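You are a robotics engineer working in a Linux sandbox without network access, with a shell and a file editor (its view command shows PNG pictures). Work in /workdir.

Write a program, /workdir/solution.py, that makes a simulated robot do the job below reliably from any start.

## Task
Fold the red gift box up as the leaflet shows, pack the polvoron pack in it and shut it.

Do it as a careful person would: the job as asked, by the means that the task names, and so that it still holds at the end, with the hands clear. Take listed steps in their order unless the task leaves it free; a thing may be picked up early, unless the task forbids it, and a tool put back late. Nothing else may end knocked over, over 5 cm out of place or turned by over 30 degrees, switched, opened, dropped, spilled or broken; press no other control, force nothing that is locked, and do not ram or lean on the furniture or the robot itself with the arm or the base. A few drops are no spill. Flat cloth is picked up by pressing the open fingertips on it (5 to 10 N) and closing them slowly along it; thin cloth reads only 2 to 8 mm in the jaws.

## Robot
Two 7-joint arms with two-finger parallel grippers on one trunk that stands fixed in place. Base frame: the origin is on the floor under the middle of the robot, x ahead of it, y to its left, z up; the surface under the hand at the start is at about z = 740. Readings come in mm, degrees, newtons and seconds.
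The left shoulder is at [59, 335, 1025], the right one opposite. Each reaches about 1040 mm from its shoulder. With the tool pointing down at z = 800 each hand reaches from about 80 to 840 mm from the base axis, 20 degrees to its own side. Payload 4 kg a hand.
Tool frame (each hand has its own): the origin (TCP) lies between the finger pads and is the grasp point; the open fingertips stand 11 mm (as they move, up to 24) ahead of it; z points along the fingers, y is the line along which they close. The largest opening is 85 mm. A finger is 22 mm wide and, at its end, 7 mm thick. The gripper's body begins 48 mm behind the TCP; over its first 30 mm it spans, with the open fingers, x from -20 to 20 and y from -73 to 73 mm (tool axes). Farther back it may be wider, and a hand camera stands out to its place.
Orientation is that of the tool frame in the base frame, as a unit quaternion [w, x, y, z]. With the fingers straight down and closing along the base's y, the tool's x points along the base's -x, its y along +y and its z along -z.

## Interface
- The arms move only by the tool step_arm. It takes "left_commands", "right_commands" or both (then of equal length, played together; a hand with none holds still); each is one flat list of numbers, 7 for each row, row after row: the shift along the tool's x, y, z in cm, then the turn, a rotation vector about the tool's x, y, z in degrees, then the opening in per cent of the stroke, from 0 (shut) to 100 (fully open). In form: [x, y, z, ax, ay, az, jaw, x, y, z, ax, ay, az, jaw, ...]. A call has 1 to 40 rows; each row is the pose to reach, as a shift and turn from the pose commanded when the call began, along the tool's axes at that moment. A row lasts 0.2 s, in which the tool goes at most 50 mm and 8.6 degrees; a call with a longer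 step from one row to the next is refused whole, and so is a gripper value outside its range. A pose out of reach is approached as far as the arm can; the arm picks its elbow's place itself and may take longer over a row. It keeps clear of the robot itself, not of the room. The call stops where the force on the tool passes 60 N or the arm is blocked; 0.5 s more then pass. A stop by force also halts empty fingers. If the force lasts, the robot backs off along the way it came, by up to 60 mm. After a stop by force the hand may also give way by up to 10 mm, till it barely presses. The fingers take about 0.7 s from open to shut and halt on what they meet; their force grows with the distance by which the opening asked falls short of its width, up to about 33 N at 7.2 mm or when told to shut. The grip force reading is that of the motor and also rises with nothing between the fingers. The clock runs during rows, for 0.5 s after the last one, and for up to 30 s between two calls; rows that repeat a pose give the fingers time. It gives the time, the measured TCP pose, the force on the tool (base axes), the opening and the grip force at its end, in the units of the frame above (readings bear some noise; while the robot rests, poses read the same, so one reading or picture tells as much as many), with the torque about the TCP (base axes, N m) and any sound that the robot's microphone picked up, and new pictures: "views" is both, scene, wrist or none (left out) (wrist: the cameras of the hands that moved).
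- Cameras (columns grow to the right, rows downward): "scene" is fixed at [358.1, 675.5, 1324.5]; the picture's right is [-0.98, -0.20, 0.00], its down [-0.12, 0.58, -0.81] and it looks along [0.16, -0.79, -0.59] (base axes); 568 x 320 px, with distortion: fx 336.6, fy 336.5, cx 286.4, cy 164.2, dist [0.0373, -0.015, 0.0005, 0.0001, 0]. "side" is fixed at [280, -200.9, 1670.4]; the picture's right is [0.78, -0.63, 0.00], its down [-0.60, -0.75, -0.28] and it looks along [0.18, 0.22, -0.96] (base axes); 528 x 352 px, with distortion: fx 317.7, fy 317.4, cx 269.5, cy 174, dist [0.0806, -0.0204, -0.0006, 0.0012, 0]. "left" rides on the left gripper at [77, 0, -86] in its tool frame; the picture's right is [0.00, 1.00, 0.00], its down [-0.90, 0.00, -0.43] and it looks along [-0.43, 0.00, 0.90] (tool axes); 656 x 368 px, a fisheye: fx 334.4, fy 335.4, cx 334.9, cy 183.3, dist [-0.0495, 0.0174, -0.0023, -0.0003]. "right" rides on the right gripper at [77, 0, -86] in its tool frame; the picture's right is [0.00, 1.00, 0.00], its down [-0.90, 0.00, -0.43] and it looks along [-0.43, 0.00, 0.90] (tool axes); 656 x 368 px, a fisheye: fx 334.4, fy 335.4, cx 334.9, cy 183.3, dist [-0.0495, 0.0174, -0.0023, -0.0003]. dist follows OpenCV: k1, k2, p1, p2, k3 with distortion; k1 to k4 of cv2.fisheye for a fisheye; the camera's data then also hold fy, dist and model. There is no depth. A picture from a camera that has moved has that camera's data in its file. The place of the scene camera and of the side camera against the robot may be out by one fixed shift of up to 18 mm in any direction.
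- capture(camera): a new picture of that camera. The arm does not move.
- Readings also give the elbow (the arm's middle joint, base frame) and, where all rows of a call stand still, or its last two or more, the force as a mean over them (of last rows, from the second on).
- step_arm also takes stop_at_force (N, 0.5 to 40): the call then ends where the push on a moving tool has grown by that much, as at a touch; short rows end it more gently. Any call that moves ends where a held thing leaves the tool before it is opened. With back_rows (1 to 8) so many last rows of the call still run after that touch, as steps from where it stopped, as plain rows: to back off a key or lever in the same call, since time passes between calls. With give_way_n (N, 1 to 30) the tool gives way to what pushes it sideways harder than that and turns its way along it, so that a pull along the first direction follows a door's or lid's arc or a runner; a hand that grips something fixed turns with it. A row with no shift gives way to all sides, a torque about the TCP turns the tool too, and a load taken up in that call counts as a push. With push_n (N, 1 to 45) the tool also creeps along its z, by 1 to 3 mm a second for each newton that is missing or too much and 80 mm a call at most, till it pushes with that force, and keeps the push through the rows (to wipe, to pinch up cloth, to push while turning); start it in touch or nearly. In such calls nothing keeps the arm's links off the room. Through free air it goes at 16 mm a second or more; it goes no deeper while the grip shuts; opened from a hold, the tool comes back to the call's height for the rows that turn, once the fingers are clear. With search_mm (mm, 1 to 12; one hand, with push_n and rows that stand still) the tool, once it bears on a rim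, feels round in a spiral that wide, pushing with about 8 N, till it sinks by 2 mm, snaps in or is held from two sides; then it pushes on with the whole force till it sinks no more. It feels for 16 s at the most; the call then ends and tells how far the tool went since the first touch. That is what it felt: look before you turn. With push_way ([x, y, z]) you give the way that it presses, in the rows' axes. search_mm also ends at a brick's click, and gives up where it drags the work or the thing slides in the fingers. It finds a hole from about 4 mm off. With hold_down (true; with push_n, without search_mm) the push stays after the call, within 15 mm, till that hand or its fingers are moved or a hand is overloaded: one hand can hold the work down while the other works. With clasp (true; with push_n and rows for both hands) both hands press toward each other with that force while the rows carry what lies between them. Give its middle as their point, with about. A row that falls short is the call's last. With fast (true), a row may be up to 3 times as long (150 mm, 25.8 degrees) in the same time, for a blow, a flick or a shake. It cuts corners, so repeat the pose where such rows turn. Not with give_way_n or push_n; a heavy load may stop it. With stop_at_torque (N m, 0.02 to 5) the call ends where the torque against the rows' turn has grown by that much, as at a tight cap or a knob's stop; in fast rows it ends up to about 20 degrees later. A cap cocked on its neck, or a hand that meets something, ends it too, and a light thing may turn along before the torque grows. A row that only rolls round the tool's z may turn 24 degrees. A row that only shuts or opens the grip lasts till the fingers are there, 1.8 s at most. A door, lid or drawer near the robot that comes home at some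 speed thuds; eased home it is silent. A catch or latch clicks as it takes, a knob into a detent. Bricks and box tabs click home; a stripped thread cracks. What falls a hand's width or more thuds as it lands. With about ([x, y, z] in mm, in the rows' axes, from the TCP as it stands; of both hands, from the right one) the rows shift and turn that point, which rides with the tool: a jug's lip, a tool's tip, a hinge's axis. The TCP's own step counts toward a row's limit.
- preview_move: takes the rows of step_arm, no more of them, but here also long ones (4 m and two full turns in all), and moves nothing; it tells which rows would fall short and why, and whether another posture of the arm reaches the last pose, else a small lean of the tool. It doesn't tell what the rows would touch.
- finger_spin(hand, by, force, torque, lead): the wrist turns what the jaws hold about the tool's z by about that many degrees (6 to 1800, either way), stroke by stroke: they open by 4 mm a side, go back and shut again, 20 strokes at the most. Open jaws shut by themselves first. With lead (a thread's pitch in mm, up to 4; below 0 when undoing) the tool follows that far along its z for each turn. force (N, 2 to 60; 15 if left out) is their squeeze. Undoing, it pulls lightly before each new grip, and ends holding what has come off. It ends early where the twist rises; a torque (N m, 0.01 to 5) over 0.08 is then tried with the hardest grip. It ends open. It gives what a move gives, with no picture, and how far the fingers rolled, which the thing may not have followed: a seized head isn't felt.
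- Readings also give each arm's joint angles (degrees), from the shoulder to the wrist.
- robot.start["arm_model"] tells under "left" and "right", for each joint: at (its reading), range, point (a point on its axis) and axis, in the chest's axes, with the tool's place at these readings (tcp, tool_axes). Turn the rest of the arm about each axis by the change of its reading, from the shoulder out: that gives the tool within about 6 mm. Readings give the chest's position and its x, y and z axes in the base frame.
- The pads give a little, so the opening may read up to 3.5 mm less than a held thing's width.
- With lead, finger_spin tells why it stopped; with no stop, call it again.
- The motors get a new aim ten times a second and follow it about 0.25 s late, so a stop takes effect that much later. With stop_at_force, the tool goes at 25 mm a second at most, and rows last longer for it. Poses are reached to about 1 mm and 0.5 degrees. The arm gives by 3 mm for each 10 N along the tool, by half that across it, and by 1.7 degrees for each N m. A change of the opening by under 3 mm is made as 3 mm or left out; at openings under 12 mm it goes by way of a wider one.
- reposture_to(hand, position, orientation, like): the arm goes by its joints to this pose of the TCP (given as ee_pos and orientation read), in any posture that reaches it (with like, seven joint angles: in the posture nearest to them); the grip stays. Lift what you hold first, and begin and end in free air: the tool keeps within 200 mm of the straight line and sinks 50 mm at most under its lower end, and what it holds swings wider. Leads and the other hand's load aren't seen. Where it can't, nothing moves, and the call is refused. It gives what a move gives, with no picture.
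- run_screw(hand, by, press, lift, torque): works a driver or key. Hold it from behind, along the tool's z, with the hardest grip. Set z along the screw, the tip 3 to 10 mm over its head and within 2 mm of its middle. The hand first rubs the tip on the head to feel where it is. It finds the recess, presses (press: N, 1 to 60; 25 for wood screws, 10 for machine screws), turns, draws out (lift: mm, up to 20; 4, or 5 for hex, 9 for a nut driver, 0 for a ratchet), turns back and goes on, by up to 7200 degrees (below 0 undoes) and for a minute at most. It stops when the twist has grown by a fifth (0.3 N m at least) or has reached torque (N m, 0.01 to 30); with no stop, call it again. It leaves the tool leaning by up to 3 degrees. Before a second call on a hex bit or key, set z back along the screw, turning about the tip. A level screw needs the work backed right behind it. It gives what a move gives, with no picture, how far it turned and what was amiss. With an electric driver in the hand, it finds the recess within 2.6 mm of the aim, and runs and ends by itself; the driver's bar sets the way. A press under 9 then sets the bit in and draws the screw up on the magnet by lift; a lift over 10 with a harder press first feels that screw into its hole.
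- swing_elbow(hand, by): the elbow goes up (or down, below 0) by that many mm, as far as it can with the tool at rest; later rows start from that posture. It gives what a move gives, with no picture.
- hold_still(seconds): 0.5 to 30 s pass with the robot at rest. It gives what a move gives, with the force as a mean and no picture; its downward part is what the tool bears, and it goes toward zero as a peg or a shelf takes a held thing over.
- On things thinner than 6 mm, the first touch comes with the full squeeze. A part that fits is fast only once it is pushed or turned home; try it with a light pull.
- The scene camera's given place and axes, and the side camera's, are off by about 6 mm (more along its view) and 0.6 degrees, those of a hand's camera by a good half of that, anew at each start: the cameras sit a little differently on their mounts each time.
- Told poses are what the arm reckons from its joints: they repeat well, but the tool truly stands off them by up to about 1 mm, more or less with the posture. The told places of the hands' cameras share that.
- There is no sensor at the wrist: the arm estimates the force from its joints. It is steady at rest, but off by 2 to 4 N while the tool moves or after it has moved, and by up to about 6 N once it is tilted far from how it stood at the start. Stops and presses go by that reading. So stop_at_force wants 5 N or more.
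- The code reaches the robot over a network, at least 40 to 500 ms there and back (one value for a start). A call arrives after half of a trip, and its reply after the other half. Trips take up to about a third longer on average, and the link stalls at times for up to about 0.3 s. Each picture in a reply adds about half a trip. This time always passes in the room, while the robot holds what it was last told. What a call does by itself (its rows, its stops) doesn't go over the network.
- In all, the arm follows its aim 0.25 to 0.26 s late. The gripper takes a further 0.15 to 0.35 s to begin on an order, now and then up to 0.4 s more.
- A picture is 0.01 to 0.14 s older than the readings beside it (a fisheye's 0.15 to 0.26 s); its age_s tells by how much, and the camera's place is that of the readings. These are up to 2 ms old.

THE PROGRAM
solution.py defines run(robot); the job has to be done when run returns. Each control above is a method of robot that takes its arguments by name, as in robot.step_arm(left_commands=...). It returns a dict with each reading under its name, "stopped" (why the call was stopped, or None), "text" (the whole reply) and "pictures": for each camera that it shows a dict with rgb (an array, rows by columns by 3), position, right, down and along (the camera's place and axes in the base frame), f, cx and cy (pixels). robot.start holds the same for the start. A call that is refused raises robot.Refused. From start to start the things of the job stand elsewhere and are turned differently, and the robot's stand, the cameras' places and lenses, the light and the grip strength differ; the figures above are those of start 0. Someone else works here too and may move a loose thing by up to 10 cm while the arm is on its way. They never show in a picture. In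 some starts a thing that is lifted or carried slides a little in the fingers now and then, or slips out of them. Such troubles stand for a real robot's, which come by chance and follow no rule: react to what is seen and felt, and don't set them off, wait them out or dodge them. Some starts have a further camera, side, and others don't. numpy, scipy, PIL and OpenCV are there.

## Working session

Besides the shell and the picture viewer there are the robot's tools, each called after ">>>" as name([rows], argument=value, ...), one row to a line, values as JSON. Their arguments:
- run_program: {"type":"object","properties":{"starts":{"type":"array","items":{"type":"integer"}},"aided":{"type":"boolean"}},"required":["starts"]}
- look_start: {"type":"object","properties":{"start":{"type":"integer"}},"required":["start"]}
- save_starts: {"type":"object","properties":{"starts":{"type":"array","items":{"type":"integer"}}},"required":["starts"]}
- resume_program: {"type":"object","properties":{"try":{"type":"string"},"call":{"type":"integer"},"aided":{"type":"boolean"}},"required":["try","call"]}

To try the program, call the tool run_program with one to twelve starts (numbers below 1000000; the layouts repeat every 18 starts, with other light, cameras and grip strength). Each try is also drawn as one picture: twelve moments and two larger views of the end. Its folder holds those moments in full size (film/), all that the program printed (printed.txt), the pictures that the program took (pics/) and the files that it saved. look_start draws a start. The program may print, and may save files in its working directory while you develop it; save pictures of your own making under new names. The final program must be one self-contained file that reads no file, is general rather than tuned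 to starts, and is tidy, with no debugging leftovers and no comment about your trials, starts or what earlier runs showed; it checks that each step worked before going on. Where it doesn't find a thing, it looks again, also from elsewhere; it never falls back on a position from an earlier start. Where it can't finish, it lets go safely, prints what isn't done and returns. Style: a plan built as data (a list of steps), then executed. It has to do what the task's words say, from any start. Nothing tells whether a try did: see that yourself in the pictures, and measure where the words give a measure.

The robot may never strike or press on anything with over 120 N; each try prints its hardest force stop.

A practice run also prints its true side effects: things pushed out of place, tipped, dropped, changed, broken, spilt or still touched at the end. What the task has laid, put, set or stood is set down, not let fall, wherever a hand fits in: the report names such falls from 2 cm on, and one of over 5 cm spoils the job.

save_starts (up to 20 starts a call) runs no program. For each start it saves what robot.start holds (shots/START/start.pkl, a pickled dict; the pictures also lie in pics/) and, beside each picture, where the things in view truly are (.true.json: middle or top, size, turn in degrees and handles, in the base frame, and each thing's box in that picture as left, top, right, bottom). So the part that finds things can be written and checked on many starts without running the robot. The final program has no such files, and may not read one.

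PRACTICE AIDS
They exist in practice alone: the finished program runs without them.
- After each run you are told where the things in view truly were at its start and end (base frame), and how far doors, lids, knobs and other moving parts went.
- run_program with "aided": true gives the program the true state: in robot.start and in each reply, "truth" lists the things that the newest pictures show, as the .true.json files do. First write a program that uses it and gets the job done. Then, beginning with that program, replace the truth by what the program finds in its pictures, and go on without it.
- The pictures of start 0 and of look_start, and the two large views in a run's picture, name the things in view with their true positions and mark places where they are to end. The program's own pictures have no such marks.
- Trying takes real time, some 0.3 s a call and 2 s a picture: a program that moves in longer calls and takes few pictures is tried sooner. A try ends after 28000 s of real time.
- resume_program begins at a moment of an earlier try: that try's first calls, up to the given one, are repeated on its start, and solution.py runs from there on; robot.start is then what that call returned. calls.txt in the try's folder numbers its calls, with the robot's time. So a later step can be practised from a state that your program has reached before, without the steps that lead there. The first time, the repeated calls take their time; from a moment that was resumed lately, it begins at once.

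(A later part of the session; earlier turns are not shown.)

>>> run_program(starts=[9,10,11,12,13,15,16,17], aided=true)

```text
start 9: the program ran to its end; ended at 735 s after 322 calls; force stops 0; side effects: none; picture: runs/050_start9/film.png
truly, at the start (base frame, mm): red gift box middle [445.0, 243.0, 741.0], turned -70.0 degrees; polvoron pack middle [469.0, -201.0, 753.0], turned -90.0 degrees; red gift box inside top [449.0, 245.0, 742.0], turned -70.0 degrees; red gift box left lid wing middle [556.0, 392.0, 741.0], turned to 0.0 degrees (shut 90.0, open 0.0); red gift box left back ear middle [479.0, 373.0, 741.0], turned to 0.0 degrees (shut 90.0, open 0.0); red gift box lid middle [589.0, 296.0, 741.0], turned to -0.0 degrees (shut 90.0, open 0.0); red gift box back wall middle [518.0, 270.0, 741.0], turned to -0.0 degrees (shut 90.0, open 0.0); red gift box left outer wall middle [405.0, 353.0, 741.0], turned to -0.0 degrees (shut 90.0, open 0.0); red gift box tuck flap middle [657.0, 320.0, 741.0], turned to -0.0 degrees (shut 90.0, open 0.0); red gift box left wall top middle [396.0, 380.0, 741.0], turned to -0.0 degrees (shut 90.0, open 0.0); red gift box left inner wall middle [386.0, 406.0, 741.0], turned to -0.0 degrees (shut 90.0, open 0.0); red gift box left front ear middle [337.0, 321.0, 741.0], turned to -0.0 degrees (shut 90.0, open 0.0); red gift box right lid wing middle [625.0, 201.0, 741.0], turned to 0.0 degrees (shut 90.0, open 0.0); red gift box right inner wall middle [504.0, 81.0, 741.0], turned to -0.0 degrees (shut 90.0, open 0.0); red gift box right back ear middle [554.0, 165.0, 741.0], turned to 0.0 degrees (shut 90.0, open 0.0); red gift box right wall top middle [495.0, 107.0, 741.0], turned to -0.0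 degrees (shut 90.0, open 0.0)
truly, at the end (base frame, mm): red gift box middle [408.0, 138.0, 741.0], turned -90.0 degrees; polvoron pack middle [449.0, -270.0, 753.0], turned -180.0 degrees; red gift box inside top [412.0, 138.0, 742.0], turned -90.0 degrees; red gift box left lid wing middle [482.0, 240.0, 839.0], turned to 0.2 degrees (shut 90.0, open 0.0); red gift box right lid wing middle [481.0, 36.0, 839.0], turned to 0.2 degrees (shut 90.0, open 0.0); red gift box tuck flap middle [511.0, 138.0, 904.0], turned to 5.0 degrees (shut 90.0, open 0.0); red gift box right inner wall middle [408.0, 39.0, 794.0], turned to 77.4 degrees (shut 90.0, open 0.0); red gift box right wall top middle [408.0, 15.0, 784.0], turned to 33.1 degrees (shut 90.0, open 0.0); red gift box lid middle [481.0, 138.0, 838.0], turned to -26.6 degrees (shut 90.0, open 0.0); red gift box left front ear middle [378.0, 228.0, 767.0], turned to 86.8 degrees (shut 90.0, open 0.0); red gift box right front ear middle [378.0, 48.0, 767.0], turned to 87.0 degrees (shut 90.0, open 0.0); red gift box right outer wall middle [408.0, 31.0, 762.0], turned to 51.8 degrees (shut 90.0, open 0.0); red gift box left back ear middle [437.0, 228.0, 765.0], turned to 86.7 degrees (shut 90.0, open 0.0); red gift box right back ear middle [437.0, 49.0, 765.0], turned to 87.6 degrees (shut 90.0, open 0.0); red gift box left inner wall middle [409.0, 310.0, 749.0], turned to 17.5 degrees (shut 90.0, open 0.0); red gift box left wall top middle [409.0, 283.0, 741.0], turned to 0.1 degrees (shut 90.0, open 0.0)
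truly, parts that move: red gift box left lid wing turns from 90 (shut) to 0 (open) degrees: 0 at the start, 0 to 0.2 on the way, 0.2 at the end; red gift box left back ear turns from 90 (shut) to 0 (open) degrees: 0 at the start, -81.9 to 165.9 on the way, 86.7 at the end; red gift box lid turns from 90 (shut) to 0 (open) degrees: -0 at the start, -53 to 14.7 on the way, -26.6 at the end; red gift box back wall turns from 90 (shut) to 0 (open) degrees: -0 at the start, -0 to 169.8 on the way, 90.5 at the end; red gift box left outer wall turns from 90 (shut) to 0 (open) degrees: -0 at the start, -0.1 to 0.8 on the way, -0 at the end; red gift box tuck flap turns from 90 (shut) to 0 (open) degrees: -0 at the start, -4.6 to 41.2 on the way, 5 at the end; red gift box left wall top turns from 90 (shut) to 0 (open) degrees: -0 at the start, -0 to 11.7 on the way, 0.1 at the end; red gift box left inner wall turns from 90 (shut) to 0 (open) degrees: -0 at the start, -0.1 to 40.3 on the way, 17.5 at the end
Trouble while trying to put the pack aside: a finger met something on its way down
  retry 1 n 273 raise and lock the right end
  retry 2 n 297 raise and lock the right end
NOT DONE raise and lock the right end

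start 10: the program ran to its end; ended at 793 s after 391 calls; force stops 0; side effects: none; picture: runs/050_start10/film.png
truly, at the start (base frame, mm): red gift box middle [483.0, 105.0, 741.0], turned -102.0 degrees; polvoron pack middle [478.0, -184.0, 753.0], turned -89.0 degrees; red gift box inside top [487.0, 104.0, 742.0], turned -102.0 degrees; red gift box left outer wall middle [508.0, 219.0, 741.0], turned to -0.0 degrees (shut 90.0, open 0.0); red gift box left wall top middle [514.0, 247.0, 741.0], turned to -0.0 degrees (shut 90.0, open 0.0); red gift box left inner wall middle [520.0, 274.0, 741.0], turned to -0.0 degrees (shut 90.0, open 0.0); red gift box left front ear middle [433.0, 229.0, 741.0], turned to -0.0 degrees (shut 90.0, open 0.0); red gift box left back ear middle [581.0, 197.0, 741.0], turned to 0.0 degrees (shut 90.0, open 0.0); red gift box front wall middle [408.0, 121.0, 741.0], turned to 0.0 degrees (shut 90.0, open 0.0); red gift box back wall middle [559.0, 88.0, 741.0], turned to -0.0 degrees (shut 90.0, open 0.0); red gift box left lid wing middle [656.0, 171.0, 741.0], turned to 0.0 degrees (shut 90.0, open 0.0); red gift box right inner wall middle [446.0, -64.0, 741.0], turned to -0.0 degrees (shut 90.0, open 0.0); red gift box lid middle [633.0, 72.0, 741.0], turned to -0.0 degrees (shut 90.0, open 0.0); red gift box right wall top middle [452.0, -37.0, 741.0], turned to -0.0 degrees (shut 90.0, open 0.0); red gift box right back ear middle [533.0, -19.0, 741.0], turned to 0.0 degrees (shut 90.0, open 0.0); red gift box right outer wall middle [458.0, -9.0, 741.0], turned to -0.0 degrees (shut 90.0, open 0.0)
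truly, at the end (base frame, mm): red gift box middle [410.0, 119.0, 741.0], turned -85.0 degrees; polvoron pack middle [399.0, 112.0, 755.0], turned -80.0 degrees; red gift box inside top [414.0, 120.0, 742.0], turned -85.0 degrees; red gift box right wall top middle [418.0, 31.0, 793.0], turned to 85.4 degrees (shut 90.0, open 0.0); red gift box left wall top middle [402.0, 208.0, 793.0], turned to 92.5 degrees (shut 90.0, open 0.0); red gift box right lid wing middle [417.0, 37.0, 772.0], turned to 89.7 degrees (shut 90.0, open 0.0); red gift box right back ear middle [447.0, 34.0, 765.0], turned to 89.5 degrees (shut 90.0, open 0.0); red gift box right inner wall middle [418.0, 34.0, 768.0], turned to 93.8 degrees (shut 90.0, open 0.0); red gift box right outer wall middle [418.0, 29.0, 767.0], turned to 89.5 degrees (shut 90.0, open 0.0); red gift box lid middle [410.0, 119.0, 791.0], turned to 91.3 degrees (shut 90.0, open 0.0); red gift box right front ear middle [389.0, 28.0, 766.0], turned to 89.4 degrees (shut 90.0, open 0.0); red gift box left back ear middle [431.0, 210.0, 765.0], turned to 89.5 degrees (shut 90.0, open 0.0); red gift box left lid wing middle [402.0, 201.0, 772.0], turned to 90.7 degrees (shut 90.0, open 0.0); red gift box left outer wall middle [402.0, 210.0, 767.0], turned to 89.5 degrees (shut 90.0, open 0.0); red gift box left inner wall middle [402.0, 205.0, 767.0], turned to 86.7 degrees (shut 90.0, open 0.0); red gift box back wall middle [461.0, 124.0, 767.0], turned to 91.1 degrees (shut 90.0, open 0.0)
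truly, parts that move: red gift box left outer wall turns from 90 (shut) to 0 (open) degrees: -0 at the start, -0.1 to 90.5 on the way, 89.5 at the end; red gift box left wall top turns from 90 (shut) to 0 (open) degrees: -0 at the start, -0 to 103.2 on the way, 92.5 at the end; red gift box left inner wall turns from 90 (shut) to 0 (open) degrees: -0 at the start, -0.1 to 107.4 on the way, 86.7 at the end; red gift box left front ear turns from 90 (shut) to 0 (open) degrees: -0 at the start, -72.3 to 166.8 on the way, 89.4 at the end; red gift box left back ear turns from 90 (shut) to 0 (open) degrees: 0 at the start, -81.9 to 165.6 on the way, 89.5 at the end; red gift box front wall turns from 90 (shut) to 0 (open) degrees: 0 at the start, -2.5 to 163.6 on the way, 89.3 at the end; red gift box back wall turns from 90 (shut) to 0 (open) degrees: -0 at the start, -1.1 to 169.9 on the way, 91.1 at the end; red gift box left lid wing turns from 90 (shut) to 0 (open) degrees: 0 at the start, 0 to 172 on the way, 90.7 at the end
DONE 792.6

start 11: the program ran to its end; ended at 832 s after 392 calls; force stops 0; side effects: none; picture: runs/050_start11/film.png
truly, at the start (base frame, mm): red gift box middle [421.0, 140.0, 741.0], turned -122.0 degrees; polvoron pack middle [439.0, -151.0, 753.0], turned -90.0 degrees; red gift box inside top [424.0, 138.0, 742.0], turned -122.0 degrees; red gift box left wall top middle [497.0, 264.0, 741.0], turned to -0.0 degrees (shut 90.0, open 0.0); red gift box left front ear middle [415.0, 273.0, 741.0], turned to -0.0 degrees (shut 90.0, open 0.0); red gift box left inner wall middle [511.0, 287.0, 741.0], turned to -0.0 degrees (shut 90.0, open 0.0); red gift box left outer wall middle [482.0, 240.0, 741.0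], turned to -0.0 degrees (shut 90.0, open 0.0); red gift box right lid wing middle [499.0, -28.0, 741.0], turned to 0.0 degrees (shut 90.0, open 0.0); red gift box right back ear middle [427.0, 6.0, 741.0], turned to 0.0 degrees (shut 90.0, open 0.0); red gift box left back ear middle [543.0, 194.0, 741.0], turned to 0.0 degrees (shut 90.0, open 0.0); red gift box right inner wall middle [330.0, -7.0, 741.0], turned to -0.0 degrees (shut 90.0, open 0.0); red gift box right wall top middle [345.0, 16.0, 741.0], turned to -0.0 degrees (shut 90.0, open 0.0); red gift box front wall middle [356.0, 180.0, 741.0], turned to 0.0 degrees (shut 90.0, open 0.0); red gift box right outer wall middle [360.0, 40.0, 741.0], turned to -0.0 degrees (shut 90.0, open 0.0); red gift box lid middle [551.0, 60.0, 741.0], turned to -0.0 degrees (shut 90.0, open 0.0); red gift box back wall middle [487.0, 99.0, 741.0], turned to -0.0 degrees (shut 90.0, open 0.0)
truly, at the end (base frame, mm): red gift box middle [411.0, 122.0, 741.0], turned -84.0 degrees; polvoron pack middle [405.0, 119.0, 755.0], turned -82.0 degrees; red gift box inside top [415.0, 122.0, 742.0], turned -84.0 degrees; red gift box right wall top middle [421.0, 33.0, 793.0], turned to 92.0 degrees (shut 90.0, open 0.0); red gift box left wall top middle [402.0, 210.0, 793.0], turned to 92.5 degrees (shut 90.0, open 0.0); red gift box right lid wing middle [420.0, 40.0, 772.0], turned to 90.1 degrees (shut 90.0, open 0.0); red gift box right back ear middle [449.0, 37.0, 765.0], turned to 89.4 degrees (shut 90.0, open 0.0); red gift box right outer wall middle [421.0, 31.0, 767.0], turned to 89.5 degrees (shut 90.0, open 0.0); red gift box right inner wall middle [421.0, 36.0, 767.0], turned to 87.2 degrees (shut 90.0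, open 0.0); red gift box lid middle [412.0, 122.0, 791.0], turned to 91.5 degrees (shut 90.0, open 0.0); red gift box right front ear middle [392.0, 30.0, 766.0], turned to 89.4 degrees (shut 90.0, open 0.0); red gift box left back ear middle [430.0, 213.0, 765.0], turned to 89.4 degrees (shut 90.0, open 0.0); red gift box left lid wing middle [402.0, 204.0, 772.0], turned to 90.3 degrees (shut 90.0, open 0.0); red gift box left outer wall middle [402.0, 212.0, 767.0], turned to 89.5 degrees (shut 90.0, open 0.0); red gift box left inner wall middle [402.0, 207.0, 767.0], turned to 86.7 degrees (shut 90.0, open 0.0); red gift box back wall middle [462.0, 127.0, 767.0], turned to 90.9 degrees (shut 90.0, open 0.0)
truly, parts that move: red gift box left wall top turns from 90 (shut) to 0 (open) degrees: -0 at the start, -0 to 103.1 on the way, 92.5 at the end; red gift box left front ear turns from 90 (shut) to 0 (open) degrees: -0 at the start, -71.7 to 167 on the way, 89.4 at the end; red gift box left inner wall turns from 90 (shut) to 0 (open) degrees: -0 at the start, -0.2 to 107.3 on the way, 86.7 at the end; red gift box left outer wall turns from 90 (shut) to 0 (open) degrees: -0 at the start, -0 to 90.5 on the way, 89.5 at the end; red gift box right lid wing turns from 90 (shut) to 0 (open) degrees: 0 at the start, 0 to 172 on the way, 90.1 at the end; red gift box right back ear turns from 90 (shut) to 0 (open) degrees: 0 at the start, -81.9 to 166.9 on the way, 89.4 at the end; red gift box left back ear turns from 90 (shut) to 0 (open) degrees: 0 at the start, -81.9 to 167 on the way, 89.4 at the end; red gift box right inner wall turns from 90 (shut) to 0 (open) degrees: -0 at the start, -0.1 to 107.6 on the way, 87.2 at the end
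DONE 831.3

start 12: the program ran to its end; ended at 969 s after 423 calls; force stops 1, the hardest at 60 N; side effects: none; picture: runs/050_start12/film.png
truly, at the start (base frame, mm): red gift box middle [393.0, 344.0, 741.0], turned -112.0 degrees; polvoron pack middle [490.0, -95.0, 753.0], turned -90.0 degrees; red gift box inside top [397.0, 342.0, 742.0], turned -112.0 degrees; red gift box right inner wall middle [328.0, 184.0, 741.0], turned to 0.0 degrees (shut 90.0, open 0.0); red gift box left inner wall middle [458.0, 504.0, 741.0], turned to -0.0 degrees (shut 90.0, open 0.0); red gift box left wall top middle [448.0, 478.0, 741.0], turned to -0.0 degrees (shut 90.0, open 0.0); red gift box left front ear middle [365.0, 474.0, 741.0], turned to -0.0 degrees (shut 90.0, open 0.0); red gift box left outer wall middle [437.0, 452.0, 741.0], turned to -0.0 degrees (shut 90.0, open 0.0); red gift box right wall top middle [339.0, 209.0, 741.0], turned to -0.0 degrees (shut 90.0, open 0.0); red gift box right back ear middle [422.0, 213.0, 741.0], turned to 0.0 degrees (shut 90.0, open 0.0); red gift box right lid wing middle [498.0, 191.0, 741.0], turned to 0.0 degrees (shut 90.0, open 0.0); red gift box left back ear middle [505.0, 418.0, 741.0], turned to 0.0 degrees (shut 90.0, open 0.0); red gift box right outer wall middle [349.0, 235.0, 741.0], turned to -0.0 degrees (shut 90.0, open 0.0); red gift box front wall middle [322.0, 373.0, 741.0], turned to 0.0 degrees (shut 90.0, open 0.0); red gift box right front ear middle [282.0, 270.0, 741.0], turned to -0.0 degrees (shut 90.0, open 0.0); red gift box back wall middle [465.0, 315.0, 741.0], turned to -0.0 degrees (shut 90.0, open 0.0)
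truly, at the end (base frame, mm): red gift box middle [409.0, 124.0, 741.0], turned -82.0 degrees; polvoron pack middle [406.0, 122.0, 755.0], turned -83.0 degrees; red gift box inside top [413.0, 124.0, 742.0], turned -82.0 degrees; red gift box right wall top middle [421.0, 36.0, 793.0], turned to 86.8 degrees (shut 90.0, open 0.0); red gift box left wall top middle [398.0, 212.0, 793.0], turned to 92.4 degrees (shut 90.0, open 0.0); red gift box right lid wing middle [420.0, 42.0, 772.0], turned to 90.7 degrees (shut 90.0, open 0.0); red gift box right back ear middle [450.0, 40.0, 765.0], turned to 89.4 degrees (shut 90.0, open 0.0); red gift box right outer wall middle [422.0, 34.0, 767.0], turned to 89.5 degrees (shut 90.0, open 0.0); red gift box right inner wall middle [421.0, 39.0, 768.0], turned to 92.4 degrees (shut 90.0, open 0.0); red gift box lid middle [410.0, 124.0, 791.0], turned to 91.4 degrees (shut 90.0, open 0.0); red gift box right front ear middle [392.0, 32.0, 766.0], turned to 89.4 degrees (shut 90.0, open 0.0); red gift box left back ear middle [426.0, 215.0, 765.0], turned to 89.4 degrees (shut 90.0, open 0.0); red gift box left lid wing middle [398.0, 205.0, 772.0], turned to 91.0 degrees (shut 90.0, open 0.0); red gift box left outer wall middle [397.0, 214.0, 767.0], turned to 89.5 degrees (shut 90.0, open 0.0); red gift box left inner wall middle [398.0, 209.0, 767.0], turned to 86.8 degrees (shut 90.0, open 0.0); red gift box back wall middle [460.0, 131.0, 767.0], turned to 91.0 degrees (shut 90.0, open 0.0)
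truly, parts that move: red gift box right inner wall turns from 90 (shut) to 0 (open) degrees: 0 at the start, -0.1 to 108 on the way, 92.4 at the end; red gift box left inner wall turns from 90 (shut) to 0 (open) degrees: -0 at the start, -0.1 to 106.6 on the way, 86.8 at the end; red gift box left wall top turns from 90 (shut) to 0 (open) degrees: -0 at the start, -0 to 100.8 on the way, 92.4 at the end; red gift box left front ear turns from 90 (shut) to 0 (open) degrees: -0 at the start, -72.4 to 166.6 on the way, 89.4 at the end; red gift box left outer wall turns from 90 (shut) to 0 (open) degrees: -0 at the start, -0 to 90.5 on the way, 89.5 at the end; red gift box right wall top turns from 90 (shut) to 0 (open) degrees: -0 at the start, -0 to 89.4 on the way, 86.8 at the end; red gift box right back ear turns from 90 (shut) to 0 (open) degrees: 0 at the start, -81.9 to 166.4 on the way, 89.4 at the end; red gift box right lid wing turns from 90 (shut) to 0 (open) degrees: 0 at the start, 0 to 172 on the way, 90.7 at the end
  ! 294 t680 lock_end:1121 L[-86.7   0.4  14.6] F[-1  0  0] w6.5 g24 j[-20  52 -60 121  64  49  98] stopped in row 4 (right hand): the force on the tool passed its limit at 60 N (the reading stops so far: 1, the hardest at 60 N
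Trouble while trying to raise and lock the left end: stopped in row 4 (right hand): the force on the tool passed its limit at 60 N (the readings are from after the stop); the commanded pose is now the measured one
  retry 1 n 303 raise and lock the left end
DONE 967.4

start 13: the program ran to its end; ended at 787 s after 384 calls; force stops 0; side effects: none; picture: runs/050_start13/film.png
truly, at the start (base frame, mm): red gift box middle [441.0, 251.0, 741.0], turned -56.0 degrees; polvoron pack middle [487.0, -167.0, 753.0], turned -88.0 degrees; red gift box inside top [445.0, 253.0, 742.0], turned -56.0 degrees; red gift box left lid wing middle [512.0, 422.0, 741.0], turned to 0.0 degrees (shut 90.0, open 0.0); red gift box left back ear middle [441.0, 385.0, 741.0], turned to 0.0 degrees (shut 90.0, open 0.0); red gift box tuck flap middle [628.0, 378.0, 741.0], turned to -0.0 degrees (shut 90.0, open 0.0); red gift box lid middle [568.0, 337.0, 741.0], turned to -0.0 degrees (shut 90.0, open 0.0); red gift box right front ear middle [441.0, 117.0, 741.0], turned to -0.0 degrees (shut 90.0, open 0.0); red gift box left inner wall middle [344.0, 394.0, 741.0], turned to -0.0 degrees (shut 90.0, open 0.0); red gift box left wall top middle [359.0, 371.0, 741.0], turned to -0.0 degrees (shut 90.0, open 0.0); red gift box back wall middle [505.0, 294.0, 741.0], turned to -0.0 degrees (shut 90.0, open 0.0); red gift box left outer wall middle [375.0, 348.0, 741.0], turned to -0.0 degrees (shut 90.0, open 0.0); red gift box right inner wall middle [539.0, 108.0, 741.0], turned to -0.0 degrees (shut 90.0, open 0.0); red gift box right wall top middle [523.0, 131.0, 741.0], turned to -0.0 degrees (shut 90.0, open 0.0); red gift box right outer wall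 middle [507.0, 154.0, 741.0], turned to -0.0 degrees (shut 90.0, open 0.0); red gift box front wall middle [378.0, 208.0, 741.0], turned to 0.0 degrees (shut 90.0, open 0.0)
truly, at the end (base frame, mm): red gift box middle [408.0, 120.0, 741.0], turned -85.0 degrees; polvoron pack middle [401.0, 118.0, 755.0], turned -84.0 degrees; red gift box inside top [412.0, 121.0, 742.0], turned -85.0 degrees; red gift box right wall top middle [415.0, 32.0, 793.0], turned to 91.0 degrees (shut 90.0, open 0.0); red gift box left wall top middle [401.0, 209.0, 793.0], turned to 93.9 degrees (shut 90.0, open 0.0); red gift box right lid wing middle [413.0, 38.0, 772.0], turned to 89.7 degrees (shut 90.0, open 0.0); red gift box right back ear middle [443.0, 34.0, 765.0], turned to 89.4 degrees (shut 90.0, open 0.0); red gift box right outer wall middle [415.0, 29.0, 767.0], turned to 89.5 degrees (shut 90.0, open 0.0); red gift box right inner wall middle [414.0, 35.0, 768.0], turned to 88.2 degrees (shut 90.0, open 0.0); red gift box lid middle [408.0, 120.0, 791.0], turned to 91.3 degrees (shut 90.0, open 0.0); red gift box right front ear middle [385.0, 30.0, 766.0], turned to 89.4 degrees (shut 90.0, open 0.0); red gift box left back ear middle [429.0, 211.0, 765.0], turned to 89.5 degrees (shut 90.0, open 0.0); red gift box left lid wing middle [400.0, 202.0, 772.0], turned to 90.1 degrees (shut 90.0, open 0.0); red gift box left outer wall middle [400.0, 211.0, 767.0], turned to 89.5 degrees (shut 90.0, open 0.0); red gift box left inner wall middle [401.0, 206.0, 767.0], turned to 85.3 degrees (shut 90.0, open 0.0); red gift box back wall middle [458.0, 124.0, 767.0], turned to 91.2 degrees (shut 90.0, open 0.0)
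truly, parts that move: red gift box left lid wing turns from 90 (shut) to 0 (open) degrees: 0 at the start, 0 to 172 on the way, 90.1 at the end; red gift box left back ear turns from 90 (shut) to 0 (open) degrees: 0 at the start, -81.9 to 165.8 on the way, 89.5 at the end; red gift box tuck flap turns from 90 (shut) to 0 (open) degrees: -0 at the start, -4.4 to 107 on the way, 88.2 at the end; red gift box lid turns from 90 (shut) to 0 (open) degrees: -0 at the start, -53.3 to 91.3 on the way, 91.3 at the end; red gift box right front ear turns from 90 (shut) to 0 (open) degrees: -0 at the start, -72.4 to 167.5 on the way, 89.4 at the end; red gift box left inner wall turns from 90 (shut) to 0 (open) degrees: -0 at the start, -0.2 to 108.4 on the way, 85.3 at the end; red gift box left wall top turns from 90 (shut) to 0 (open) degrees: -0 at the start, -0 to 101.5 on the way, 93.9 at the end; red gift box back wall turns from 90 (shut) to 0 (open) degrees: -0 at the start, -0 to 169.8 on the way, 91.2 at the end
DONE 786.8

start 15: the program ran to its end; ended at 893 s after 383 calls; force stops 0; side effects: none; picture: runs/050_start15/film.png
truly, at the start (base frame, mm): red gift box middle [450.0, 126.0, 741.0], turned -51.0 degrees; polvoron pack middle [478.0, -185.0, 753.0], turned -91.0 degrees; red gift box inside top [453.0, 129.0, 742.0], turned -51.0 degrees; red gift box left back ear middle [439.0, 259.0, 741.0], turned to 0.0 degrees (shut 90.0, open 0.0); red gift box left lid wing middle [506.0, 302.0, 741.0], turned to 0.0 degrees (shut 90.0, open 0.0); red gift box back wall middle [510.0, 175.0, 741.0], turned to -0.0 degrees (shut 90.0, open 0.0); red gift box lid middle [569.0, 222.0, 741.0], turned to -0.0 degrees (shut 90.0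, open 0.0); red gift box left outer wall middle [376.0, 217.0, 741.0], turned to -0.0 degrees (shut 90.0, open 0.0); red gift box left wall top middle [359.0, 239.0, 741.0], turned to -0.0 degrees (shut 90.0, open 0.0); red gift box tuck flap middle [625.0, 268.0, 741.0], turned to -0.0 degrees (shut 90.0, open 0.0); red gift box left inner wall middle [341.0, 261.0, 741.0], turned to -0.0 degrees (shut 90.0, open 0.0); red gift box right lid wing middle [634.0, 144.0, 741.0], turned to 0.0 degrees (shut 90.0, open 0.0); red gift box left front ear middle [322.0, 165.0, 741.0], turned to -0.0 degrees (shut 90.0, open 0.0); red gift box right back ear middle [578.0, 88.0, 741.0], turned to 0.0 degrees (shut 90.0, open 0.0); red gift box front wall middle [390.0, 78.0, 741.0], turned to 0.0 degrees (shut 90.0, open 0.0); red gift box right outer wall middle [523.0, 35.0, 741.0], turned to -0.0 degrees (shut 90.0, open 0.0)
truly, at the end (base frame, mm): red gift box middle [418.0, 130.0, 741.0], turned -89.0 degrees; polvoron pack middle [411.0, 128.0, 755.0], turned -87.0 degrees; red gift box inside top [422.0, 130.0, 742.0], turned -89.0 degrees; red gift box right wall top middle [419.0, 41.0, 793.0], turned to 91.2 degrees (shut 90.0, open 0.0); red gift box left wall top middle [416.0, 219.0, 793.0], turned to 90.3 degrees (shut 90.0, open 0.0); red gift box right lid wing middle [419.0, 48.0, 772.0], turned to 91.1 degrees (shut 90.0, open 0.0); red gift box right back ear middle [448.0, 42.0, 765.0], turned to 89.4 degrees (shut 90.0, open 0.0); red gift box right outer wall middle [419.0, 39.0, 767.0], turned to 89.5 degrees (shut 90.0, open 0.0); red gift box right inner wall middle [419.0, 44.0, 768.0], turned to 88.0 degrees (shut 90.0, open 0.0); red gift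 box lid middle [418.0, 130.0, 791.0], turned to 91.4 degrees (shut 90.0, open 0.0); red gift box right front ear middle [390.0, 41.0, 766.0], turned to 89.4 degrees (shut 90.0, open 0.0); red gift box left back ear middle [444.0, 219.0, 765.0], turned to 89.4 degrees (shut 90.0, open 0.0); red gift box left lid wing middle [416.0, 212.0, 772.0], turned to 90.9 degrees (shut 90.0, open 0.0); red gift box left outer wall middle [416.0, 221.0, 767.0], turned to 89.5 degrees (shut 90.0, open 0.0); red gift box left inner wall middle [416.0, 216.0, 768.0], turned to 88.9 degrees (shut 90.0, open 0.0); red gift box back wall middle [468.0, 131.0, 767.0], turned to 91.0 degrees (shut 90.0, open 0.0)
truly, parts that move: red gift box left back ear turns from 90 (shut) to 0 (open) degrees: 0 at the start, -81.9 to 167.9 on the way, 89.4 at the end; red gift box left lid wing turns from 90 (shut) to 0 (open) degrees: 0 at the start, 0 to 172 on the way, 90.9 at the end; red gift box back wall turns from 90 (shut) to 0 (open) degrees: -0 at the start, -0 to 170.1 on the way, 91 at the end; red gift box lid turns from 90 (shut) to 0 (open) degrees: -0 at the start, -52.7 to 91.4 on the way, 91.4 at the end; red gift box left outer wall turns from 90 (shut) to 0 (open) degrees: -0 at the start, -0.5 to 90.5 on the way, 89.5 at the end; red gift box left wall top turns from 90 (shut) to 0 (open) degrees: -0 at the start, -0 to 103 on the way, 90.3 at the end; red gift box tuck flap turns from 90 (shut) to 0 (open) degrees: -0 at the start, -4.6 to 108.2 on the way, 88.1 at the end; red gift box left inner wall turns from 90 (shut) to 0 (open) degrees: -0 at the start, -0.3 to 106.8 on the way, 88.9 at the end
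DONE 891.5

start 16: the program ran to its end; ended at 897 s after 380 calls; force stops 0; side effects: none; picture: runs/050_start16/film.png
truly, at the start (base frame, mm): red gift box middle [466.0, 175.0, 741.0], turned -71.0 degrees; polvoron pack middle [520.0, -104.0, 753.0], turned -91.0 degrees; red gift box inside top [470.0, 176.0, 742.0], turned -71.0 degrees; red gift box right front ear middle [432.0, 46.0, 741.0], turned to -0.0 degrees (shut 90.0, open 0.0); red gift box right inner wall middle [524.0, 12.0, 741.0], turned to -0.0 degrees (shut 90.0, open 0.0); red gift box right wall top middle [514.0, 38.0, 741.0], turned to -0.0 degrees (shut 90.0, open 0.0); red gift box right outer wall middle [505.0, 64.0, 741.0], turned to -0.0 degrees (shut 90.0, open 0.0); red gift box left wall top middle [419.0, 312.0, 741.0], turned to -0.0 degrees (shut 90.0, open 0.0); red gift box left inner wall middle [409.0, 338.0, 741.0], turned to -0.0 degrees (shut 90.0, open 0.0); red gift box front wall middle [394.0, 150.0, 741.0], turned to 0.0 degrees (shut 90.0, open 0.0); red gift box left outer wall middle [428.0, 285.0, 741.0], turned to -0.0 degrees (shut 90.0, open 0.0); red gift box left back ear middle [501.0, 304.0, 741.0], turned to 0.0 degrees (shut 90.0, open 0.0); red gift box left front ear middle [359.0, 254.0, 741.0], turned to -0.0 degrees (shut 90.0, open 0.0); red gift box left lid wing middle [579.0, 322.0, 741.0], turned to 0.0 degrees (shut 90.0, open 0.0); red gift box right back ear middle [574.0, 96.0, 741.0], turned to 0.0 degrees (shut 90.0, open 0.0); red gift box back wall middle [539.0, 200.0, 741.0], turned to -0.0 degrees (shut 90.0, open 0.0)
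truly, at the end (base frame, mm): red gift box middle [408.0, 127.0, 741.0], turned -86.0 degrees; polvoron pack middle [406.0, 126.0, 755.0], turned -85.0 degrees; red gift box inside top [412.0, 127.0, 742.0], turned -86.0 degrees; red gift box right wall top middle [415.0, 38.0, 793.0], turned to 93.4 degrees (shut 90.0, open 0.0); red gift box left wall top middle [402.0, 215.0, 793.0], turned to 92.9 degrees (shut 90.0, open 0.0); red gift box right lid wing middle [414.0, 45.0, 772.0], turned to 90.9 degrees (shut 90.0, open 0.0); red gift box right back ear middle [443.0, 40.0, 765.0], turned to 89.5 degrees (shut 90.0, open 0.0); red gift box right outer wall middle [415.0, 36.0, 767.0], turned to 89.5 degrees (shut 90.0, open 0.0); red gift box right inner wall middle [415.0, 41.0, 767.0], turned to 85.7 degrees (shut 90.0, open 0.0); red gift box lid middle [409.0, 127.0, 791.0], turned to 91.3 degrees (shut 90.0, open 0.0); red gift box right front ear middle [386.0, 36.0, 766.0], turned to 89.4 degrees (shut 90.0, open 0.0); red gift box left back ear middle [430.0, 217.0, 765.0], turned to 89.5 degrees (shut 90.0, open 0.0); red gift box left lid wing middle [402.0, 208.0, 772.0], turned to 91.2 degrees (shut 90.0, open 0.0); red gift box left outer wall middle [402.0, 217.0, 767.0], turned to 89.5 degrees (shut 90.0, open 0.0); red gift box left inner wall middle [402.0, 212.0, 767.0], turned to 86.3 degrees (shut 90.0, open 0.0); red gift box back wall middle [459.0, 130.0, 767.0], turned to 91.1 degrees (shut 90.0, open 0.0)
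truly, parts that move: red gift box right front ear turns from 90 (shut) to 0 (open) degrees: -0 at the start, -73.1 to 169.2 on the way, 89.4 at the end; red gift box right inner wall turns from 90 (shut) to 0 (open) degrees: -0 at the start, -0.1 to 106.3 on the way, 85.7 at the end; red gift box right wall top turns from 90 (shut) to 0 (open) degrees: -0 at the start, -0 to 100.5 on the way, 93.4 at the end; red gift box right outer wall turns from 90 (shut) to 0 (open) degrees: -0 at the start, -0 to 90.4 on the way, 89.5 at the end; red gift box left wall top turns from 90 (shut) to 0 (open) degrees: -0 at the start, -0 to 103.1 on the way, 92.9 at the end; red gift box left inner wall turns from 90 (shut) to 0 (open) degrees: -0 at the start, -0.1 to 105.7 on the way, 86.3 at the end; red gift box front wall turns from 90 (shut) to 0 (open) degrees: 0 at the start, -0.3 to 163.8 on the way, 89.3 at the end; red gift box left outer wall turns from 90 (shut) to 0 (open) degrees: -0 at the start, -2 to 90.5 on the way, 89.5 at the end
DONE 895.7

start 17: the program ran to its end; ended at 1020 s after 435 calls; force stops 0; side effects: none; picture: runs/050_start17/film.png
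truly, at the start (base frame, mm): red gift box middle [503.0, 54.0, 741.0], turned -119.0 degrees; polvoron pack middle [525.0, -212.0, 753.0], turned -91.0 degrees; red gift box inside top [506.0, 53.0, 742.0], turned -119.0 degrees; red gift box left front ear middle [491.0, 188.0, 741.0], turned to -0.0 degrees (shut 90.0, open 0.0); red gift box left outer wall middle [560.0, 157.0, 741.0], turned to -0.0 degrees (shut 90.0, open 0.0); red gift box left wall top middle [574.0, 181.0, 741.0], turned to -0.0 degrees (shut 90.0, open 0.0); red gift box left inner wall middle [587.0, 206.0, 741.0], turned to -0.0 degrees (shut 90.0, open 0.0); red gift box front wall middle [436.0, 92.0, 741.0], turned to 0.0 degrees (shut 90.0, open 0.0); red gift box left back ear middle [623.0, 114.0, 741.0], turned to 0.0 degrees (shut 90.0, open 0.0); red gift box back wall middle [570.0, 17.0, 741.0], turned to -0.0 degrees (shut 90.0, open 0.0); red gift box left lid wing middle [687.0, 68.0, 741.0], turned to 0.0 degrees (shut 90.0, open 0.0); red gift box right front ear middle [383.0, -5.0, 741.0], turned to -0.0 degrees (shut 90.0, open 0.0); red gift box lid middle [637.0, -20.0, 741.0], turned to -0.0 degrees (shut 90.0, open 0.0); red gift box right outer wall middle [446.0, -48.0, 741.0], turned to -0.0 degrees (shut 90.0, open 0.0); red gift box right back ear middle [515.0, -79.0, 741.0], turned to 0.0 degrees (shut 90.0, open 0.0); red gift box right wall top middle [432.0, -72.0, 741.0], turned to -0.0 degrees (shut 90.0, open 0.0)
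truly, at the end (base frame, mm): red gift box middle [394.0, 133.0, 741.0], turned -89.0 degrees; polvoron pack middle [393.0, 130.0, 755.0], turned -94.0 degrees; red gift box inside top [398.0, 133.0, 742.0], turned -89.0 degrees; red gift box right wall top middle [397.0, 45.0, 793.0], turned to 92.8 degrees (shut 90.0, open 0.0); red gift box left wall top middle [392.0, 222.0, 793.0], turned to 94.5 degrees (shut 90.0, open 0.0); red gift box right lid wing middle [396.0, 51.0, 772.0], turned to 91.1 degrees (shut 90.0, open 0.0); red gift box right back ear middle [425.0, 45.0, 765.0], turned to 89.5 degrees (shut 90.0, open 0.0); red gift box right outer wall middle [397.0, 42.0, 767.0], turned to 89.5 degrees (shut 90.0, open 0.0); red gift box right inner wall middle [396.0, 47.0, 767.0], turned to 86.4 degrees (shut 90.0, open 0.0); red gift box lid middle [395.0, 133.0, 791.0], turned to 91.4 degrees (shut 90.0, open 0.0); red gift box right front ear middle [367.0, 44.0, 766.0], turned to 89.4 degrees (shut 90.0, open 0.0); red gift box left back ear middle [421.0, 223.0, 765.0], turned to 89.5 degrees (shut 90.0, open 0.0); red gift box left lid wing middle [392.0, 216.0, 772.0], turned to 90.8 degrees (shut 90.0, open 0.0); red gift box left outer wall middle [392.0, 224.0, 767.0], turned to 89.5 degrees (shut 90.0, open 0.0); red gift box left inner wall middle [392.0, 219.0, 767.0], turned to 84.6 degrees (shut 90.0, open 0.0); red gift box back wall middle [445.0, 135.0, 767.0], turned to 91.0 degrees (shut 90.0, open 0.0)
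truly, parts that move: red gift box left front ear turns from 90 (shut) to 0 (open) degrees: -0 at the start, -72.6 to 167.9 on the way, 89.4 at the end; red gift box left outer wall turns from 90 (shut) to 0 (open) degrees: -0 at the start, -2 to 90.5 on the way, 89.5 at the end; red gift box left wall top turns from 90 (shut) to 0 (open) degrees: -0 at the start, -0 to 102.8 on the way, 94.5 at the end; red gift box left inner wall turns from 90 (shut) to 0 (open) degrees: -0 at the start, -0.1 to 106.6 on the way, 84.6 at the end; red gift box front wall turns from 90 (shut) to 0 (open) degrees: 0 at the start, -1 to 163.7 on the way, 89.3 at the end; red gift box left back ear turns from 90 (shut) to 0 (open) degrees: 0 at the start, -81.9 to 167.1 on the way, 89.5 at the end; red gift box back wall turns from 90 (shut) to 0 (open) degrees: -0 at the start, -0.1 to 169.5 on the way, 91 at the end; red gift box left lid wing turns from 90 (shut) to 0 (open) degrees: 0 at the start, 0 to 172 on the way, 90.8 at the end
DONE 1018.2
```

```bash
cd /workdir && ls && wc -l src/*.py && cat src/a_motion.py
```

```text
data1.py
dev.py
dry.py
dry2.py
e1.py
e10.py
e11.py
e12.py
e13.py
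e14.py
e15.py
e16.py
e17.py
e18.py
e2.py
e3.py
e4.py
e5.py
e6.py
e7.py
e8.py
e9.py
iou.py
kit.py
kit_works.py
lib.py
lk.py
mk.py
mk.sh
mv.py
p.py
p_works.py
pics
rl.py
runs
sec.py
sheet.py
shots
solution.py
src
start0
t1.py
t2.py
t3.py
t4.py
t5.py
tail.py
tl.py
v
vt.py
  244 src/a_motion.py
   93 src/b_model.py
  217 src/c_sight.py
  140 src/d_job.py
  525 src/e_steps.py
   92 src/f_plan.py
 1311 total
"""Fold the red gift box, put the polvoron pack in it and shut it.

Lengths are in mm and angles in degrees. The box frame has its origin on the table under the
middle of the box's floor, X along the box, Y toward the lid and Z up. The wrist cameras fit a
jointed model of the card to the pictures; every step of PLAN is checked against that fit.
"""
from contextlib import suppress
from functools import partial, reduce
from typing import Callable, NamedTuple

import cv2
import numpy as np
from scipy.spatial.transform import Rotation

HANDS = ("left", "right")
EX, EY, EZ = np.eye(3)


class Trouble(Exception):
    """A step can't go on as planned."""


def sin(a):
    return np.sin(np.radians(a))


def cos(a):
    return np.cos(np.radians(a))


def wrap(a, middle=0.0):
    return (a - middle + 180) % 360 - 180 + middle


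def turn(axis, a):
    return Rotation.from_rotvec(np.asarray(axis, float) * a, degrees=True).as_matrix()


def level(a):
    """Unit vector in the X-Y plane."""
    return np.array([cos(a), sin(a), 0.0])


def upright(a):
    """Unit vector in the Y-Z plane, in which the lid swings."""
    return np.array([0.0, cos(a), sin(a)])


# ---------------------------------------------------------------- hands and motion

ROLL_MIDDLE = {"left": -48.0, "right": 48.0}   # camera azimuth at the middle of the wrist's travel


def tip_ahead(opening):
    """How far the fingertips stand ahead of the TCP."""
    swing = 37.0 - (85.0 - opening) / 2
    return 11.0 + np.sqrt(57.4 ** 2 - swing ** 2) - np.sqrt(57.4 ** 2 - 37.0 ** 2)


def tool_axes(azimuth, lean_x, lean_y):
    """Tool axes of a hand that points down, its camera toward azimuth, and is then leaned."""
    return turn((-lean_y, lean_x, 0), 1) @ turn(EZ, azimuth) @ np.diag([1.0, -1.0, -1.0])


def tool_angles(axes):
    """The inverse of tool_axes."""
    up = -axes[:, 2]
    lean = np.degrees(np.arccos(np.clip(up[2], -1, 1))) * up[:2] / (np.hypot(*up[:2]) + 1e-12)
    x = turn((-lean[1], lean[0], 0), -1) @ axes[:, 0]
    return np.degrees(np.arctan2(x[1], x[0])), lean[0], lean[1]


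class Tip(NamedTuple):
    """A hand's pose: the point `spot` (tool x, y) of the plane of its fingertips lies at `at`."""
    at: tuple
    azimuth: float
    lean: float = 0.0
    toward: float = 0.0
    opening: float = 0.0
    spot: tuple = (0.0, 0.0)

    @classmethod
    def along(cls, at, body, camera, opening=0.0):
        """The pose whose body lies in the direction `body` and its camera toward `camera`."""
        z = -body / np.linalg.norm(body)
        x = camera - z * (z @ camera)
        x = x / np.linalg.norm(x)
        azimuth, lean_x, lean_y = tool_angles(np.c_[x, np.cross(z, x), z])
        toward = np.degrees(np.arctan2(lean_y, lean_x))
        return cls(at, azimuth, np.hypot(lean_x, lean_y), toward, opening)

    @property
    def axes(self):
        return tool_axes(self.azimuth, *(self.lean * level(self.toward)[:2]))

    def moved(self, *shift):
        return self._replace(at=np.add(self.at, shift))

    def opened(self, opening):
        return self._replace(opening=opening)

    def touching(self, push, gap=0.0):
        """Shut fingers set back so that their corner meets a card through `at`, facing `push`."""
        x, y, _ = self.axes.T
        corner = 11 * x * np.clip(3 * x @ push, -1, 1) + 7 * y * np.clip(3 * y @ push, -1, 1)
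        return self.moved(*(-corner - push * (CARD / 2 + gap)))

    def above(self, height):
        return self.moved(0, 0, max(0.0, height - self.at[2]))


class Frame(NamedTuple):
    """A place on the table: its origin in the base frame and its turn about the vertical."""
    origin: np.ndarray
    yaw: float

    def state(self, hand, tip):
        """Fingertip place, azimuth, leans and opening of a Tip in this frame, in base terms."""
        angles = (wrap(tip.azimuth + self.yaw, ROLL_MIDDLE[hand]),
                  *(tip.lean * level(tip.toward + self.yaw)[:2]))
        at = self.origin + turn(EZ, self.yaw) @ tip.at - tool_axes(*angles)[:, :2] @ tip.spot
        return np.r_[at, angles, tip.opening]


class Arms:
    """Moves both hands through waypoints and keeps track of what they were last told."""

    def __init__(self, robot):
        self.robot = robot
        self.reading = robot.start
        self.sounds = []
        self.state = {}
        for hand in HANDS:
            self.state[hand] = self.measured(hand, np.clip(self.reading[hand + "_width"], 0, 85))

    def measured(self, hand, opening):
        w, *xyz = self.reading[hand + "_orientation"]
        axes = Rotation.from_quat([*xyz, w]).as_matrix()
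        azimuth, *lean = tool_angles(axes)
        near = self.state[hand][3] if hand in self.state else ROLL_MIDDLE[hand]
        at = self.reading[hand + "_ee_pos"] + axes[:, 2] * tip_ahead(opening)
        return np.r_[at, wrap(azimuth, near), lean, opening]

    def width(self, hand):
        return self.reading[hand + "_width"]

    def grip(self, hand):
        return self.reading[hand + "_grasp_force"]

    def heard(self, noise):
        return any(noise in sound for sound in self.sounds)

    @staticmethod
    def _tcp(state):
        axes = tool_axes(*state[3:6])
        return state[:3] - axes[:, 2] * tip_ahead(state[6]), axes

    def _commands(self, hand, rows):
        start, start_axes = self._tcp(self.state[hand])
        numbers = []
        for row in rows:
            at, axes = self._tcp(row)
            numbers += [*(start_axes.T @ (at - start) / 10),
                        *Rotation.from_matrix(start_axes.T @ axes).as_rotvec(degrees=True),
                        np.clip(row[6] / 0.85, 0, 100)]
        return [float(n) for n in numbers]

    def _rows(self, ways, step, swing, hold):
        """Cuts the waypoints into rows, both hands reaching their n-th waypoint together."""
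        rows = {hand: [self.state[hand]] for hand in ways}
        for i in range(max(len(way) for way in ways.values())):
            legs = {hand: way[min(i, len(way) - 1)] - rows[hand][-1] for hand, way in ways.items()}
            need = max(max(np.linalg.norm(d[:3]) / step, (abs(d[3]) + np.hypot(d[4], d[5])) / swing,
                           abs(d[6]) / 20) for d in legs.values())
            count = max(1, int(np.ceil(need - 1e-6)))
            for hand, leg in legs.items():
                rows[hand] += [rows[hand][-1] + leg * k / count for k in range(1, count + 1)]
        return {hand: way[1:] + way[-1:] * hold for hand, way in rows.items()}

    def follow(self, ways, step=35.0, swing=7.5, hold=1, carrying=False, **options):
        """Runs through the states in `ways`; `step` and `swing` are the most that a row moves."""
        rows = self._rows(ways, step, swing, hold)
        ends = {**self.state, **{hand: way[-1] for hand, way in rows.items()}}
        for _ in range(60):
            if not any(rows.values()):
                return
            batch = {hand: way[:40] for hand, way in rows.items()}
            stopped, short = self._play(batch, options)
            done = self._nearest_row(batch) + 1 if stopped or short else len(next(iter(batch.values())))
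            self.state.update({hand: way[done - 1] for hand, way in batch.items()})
            aims = dict(self.state)
            self.state.update({hand: self.measured(hand, aims[hand][6]) for hand in (HANDS if stopped else short)})
            if any(np.linalg.norm(self.state[hand][:3] - aims[hand][:3]) > 30 for hand in short):
                raise Trouble("a hand can't reach that far")
            if stopped and "stop_at_force" in options:
                return
            # Card that slides between open jaws is told as a thing that has left the tool.
            if stopped and (carrying or "left the tool" not in stopped):
                raise Trouble(stopped)
            rows = {hand: way[done:] for hand, way in rows.items()}
            if stopped:
                rows = {hand: rows.get(hand) or [ends[hand]] for hand in HANDS}
            if (stopped or short) and any(rows.values()):
                rows = self._rows(rows, step, swing, 0)
        raise Trouble("the arms keep stopping")

    def _play(self, batch, options):
        """One call of step_arm. Returns why it stopped, and the hands that fell short."""
        commands = {hand + "_commands": self._commands(hand, way) for hand, way in batch.items()}
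        try:
            self.reading = self.robot.step_arm(**commands, **options)
        except self.robot.Refused as refusal:
            raise Trouble(f"a move was refused: {refusal}") from refusal
        text = self.reading["text"]
        self.sounds += [line for line in text.split("\n") if "heard" in line]
        return self.reading["stopped"], [hand for hand in batch if f"{hand} hand out of reach" in text]

    def settle(self):
        """In free air a hand stands where it was told to, so a difference is left over from a stop."""
        for hand, state in self.state.items():
            actual = self.measured(hand, state[6])
            if np.abs(actual - state).max() > 2:
                self.state[hand] = actual

    def reposture(self, hand, state, joints):
        """Goes to a state in the posture nearest to the joint angles."""
        at, axes = self._tcp(state)
        *xyz, w = Rotation.from_matrix(axes).as_quat().tolist()
        try:
            self.reading = self.robot.reposture_to(hand=hand, position=at.tolist(), orientation=[w, *xyz],
                                                   like=list(joints))
        except self.robot.Refused as refusal:
            raise Trouble(f"a change of posture was refused: {refusal}") from refusal
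        self.state[hand] = state
        if self.reading["stopped"]:
            self.state = {hand: self.measured(hand, self.state[hand][6]) for hand in HANDS}
            raise Trouble(self.reading["stopped"])

    def _nearest_row(self, batch):
        miss = sum(np.abs(np.array(way) - self.measured(hand, np.clip(self.width(hand), 0, 85))).sum(1)
                   for hand, way in batch.items())
        return int(np.argmin(miss))
```

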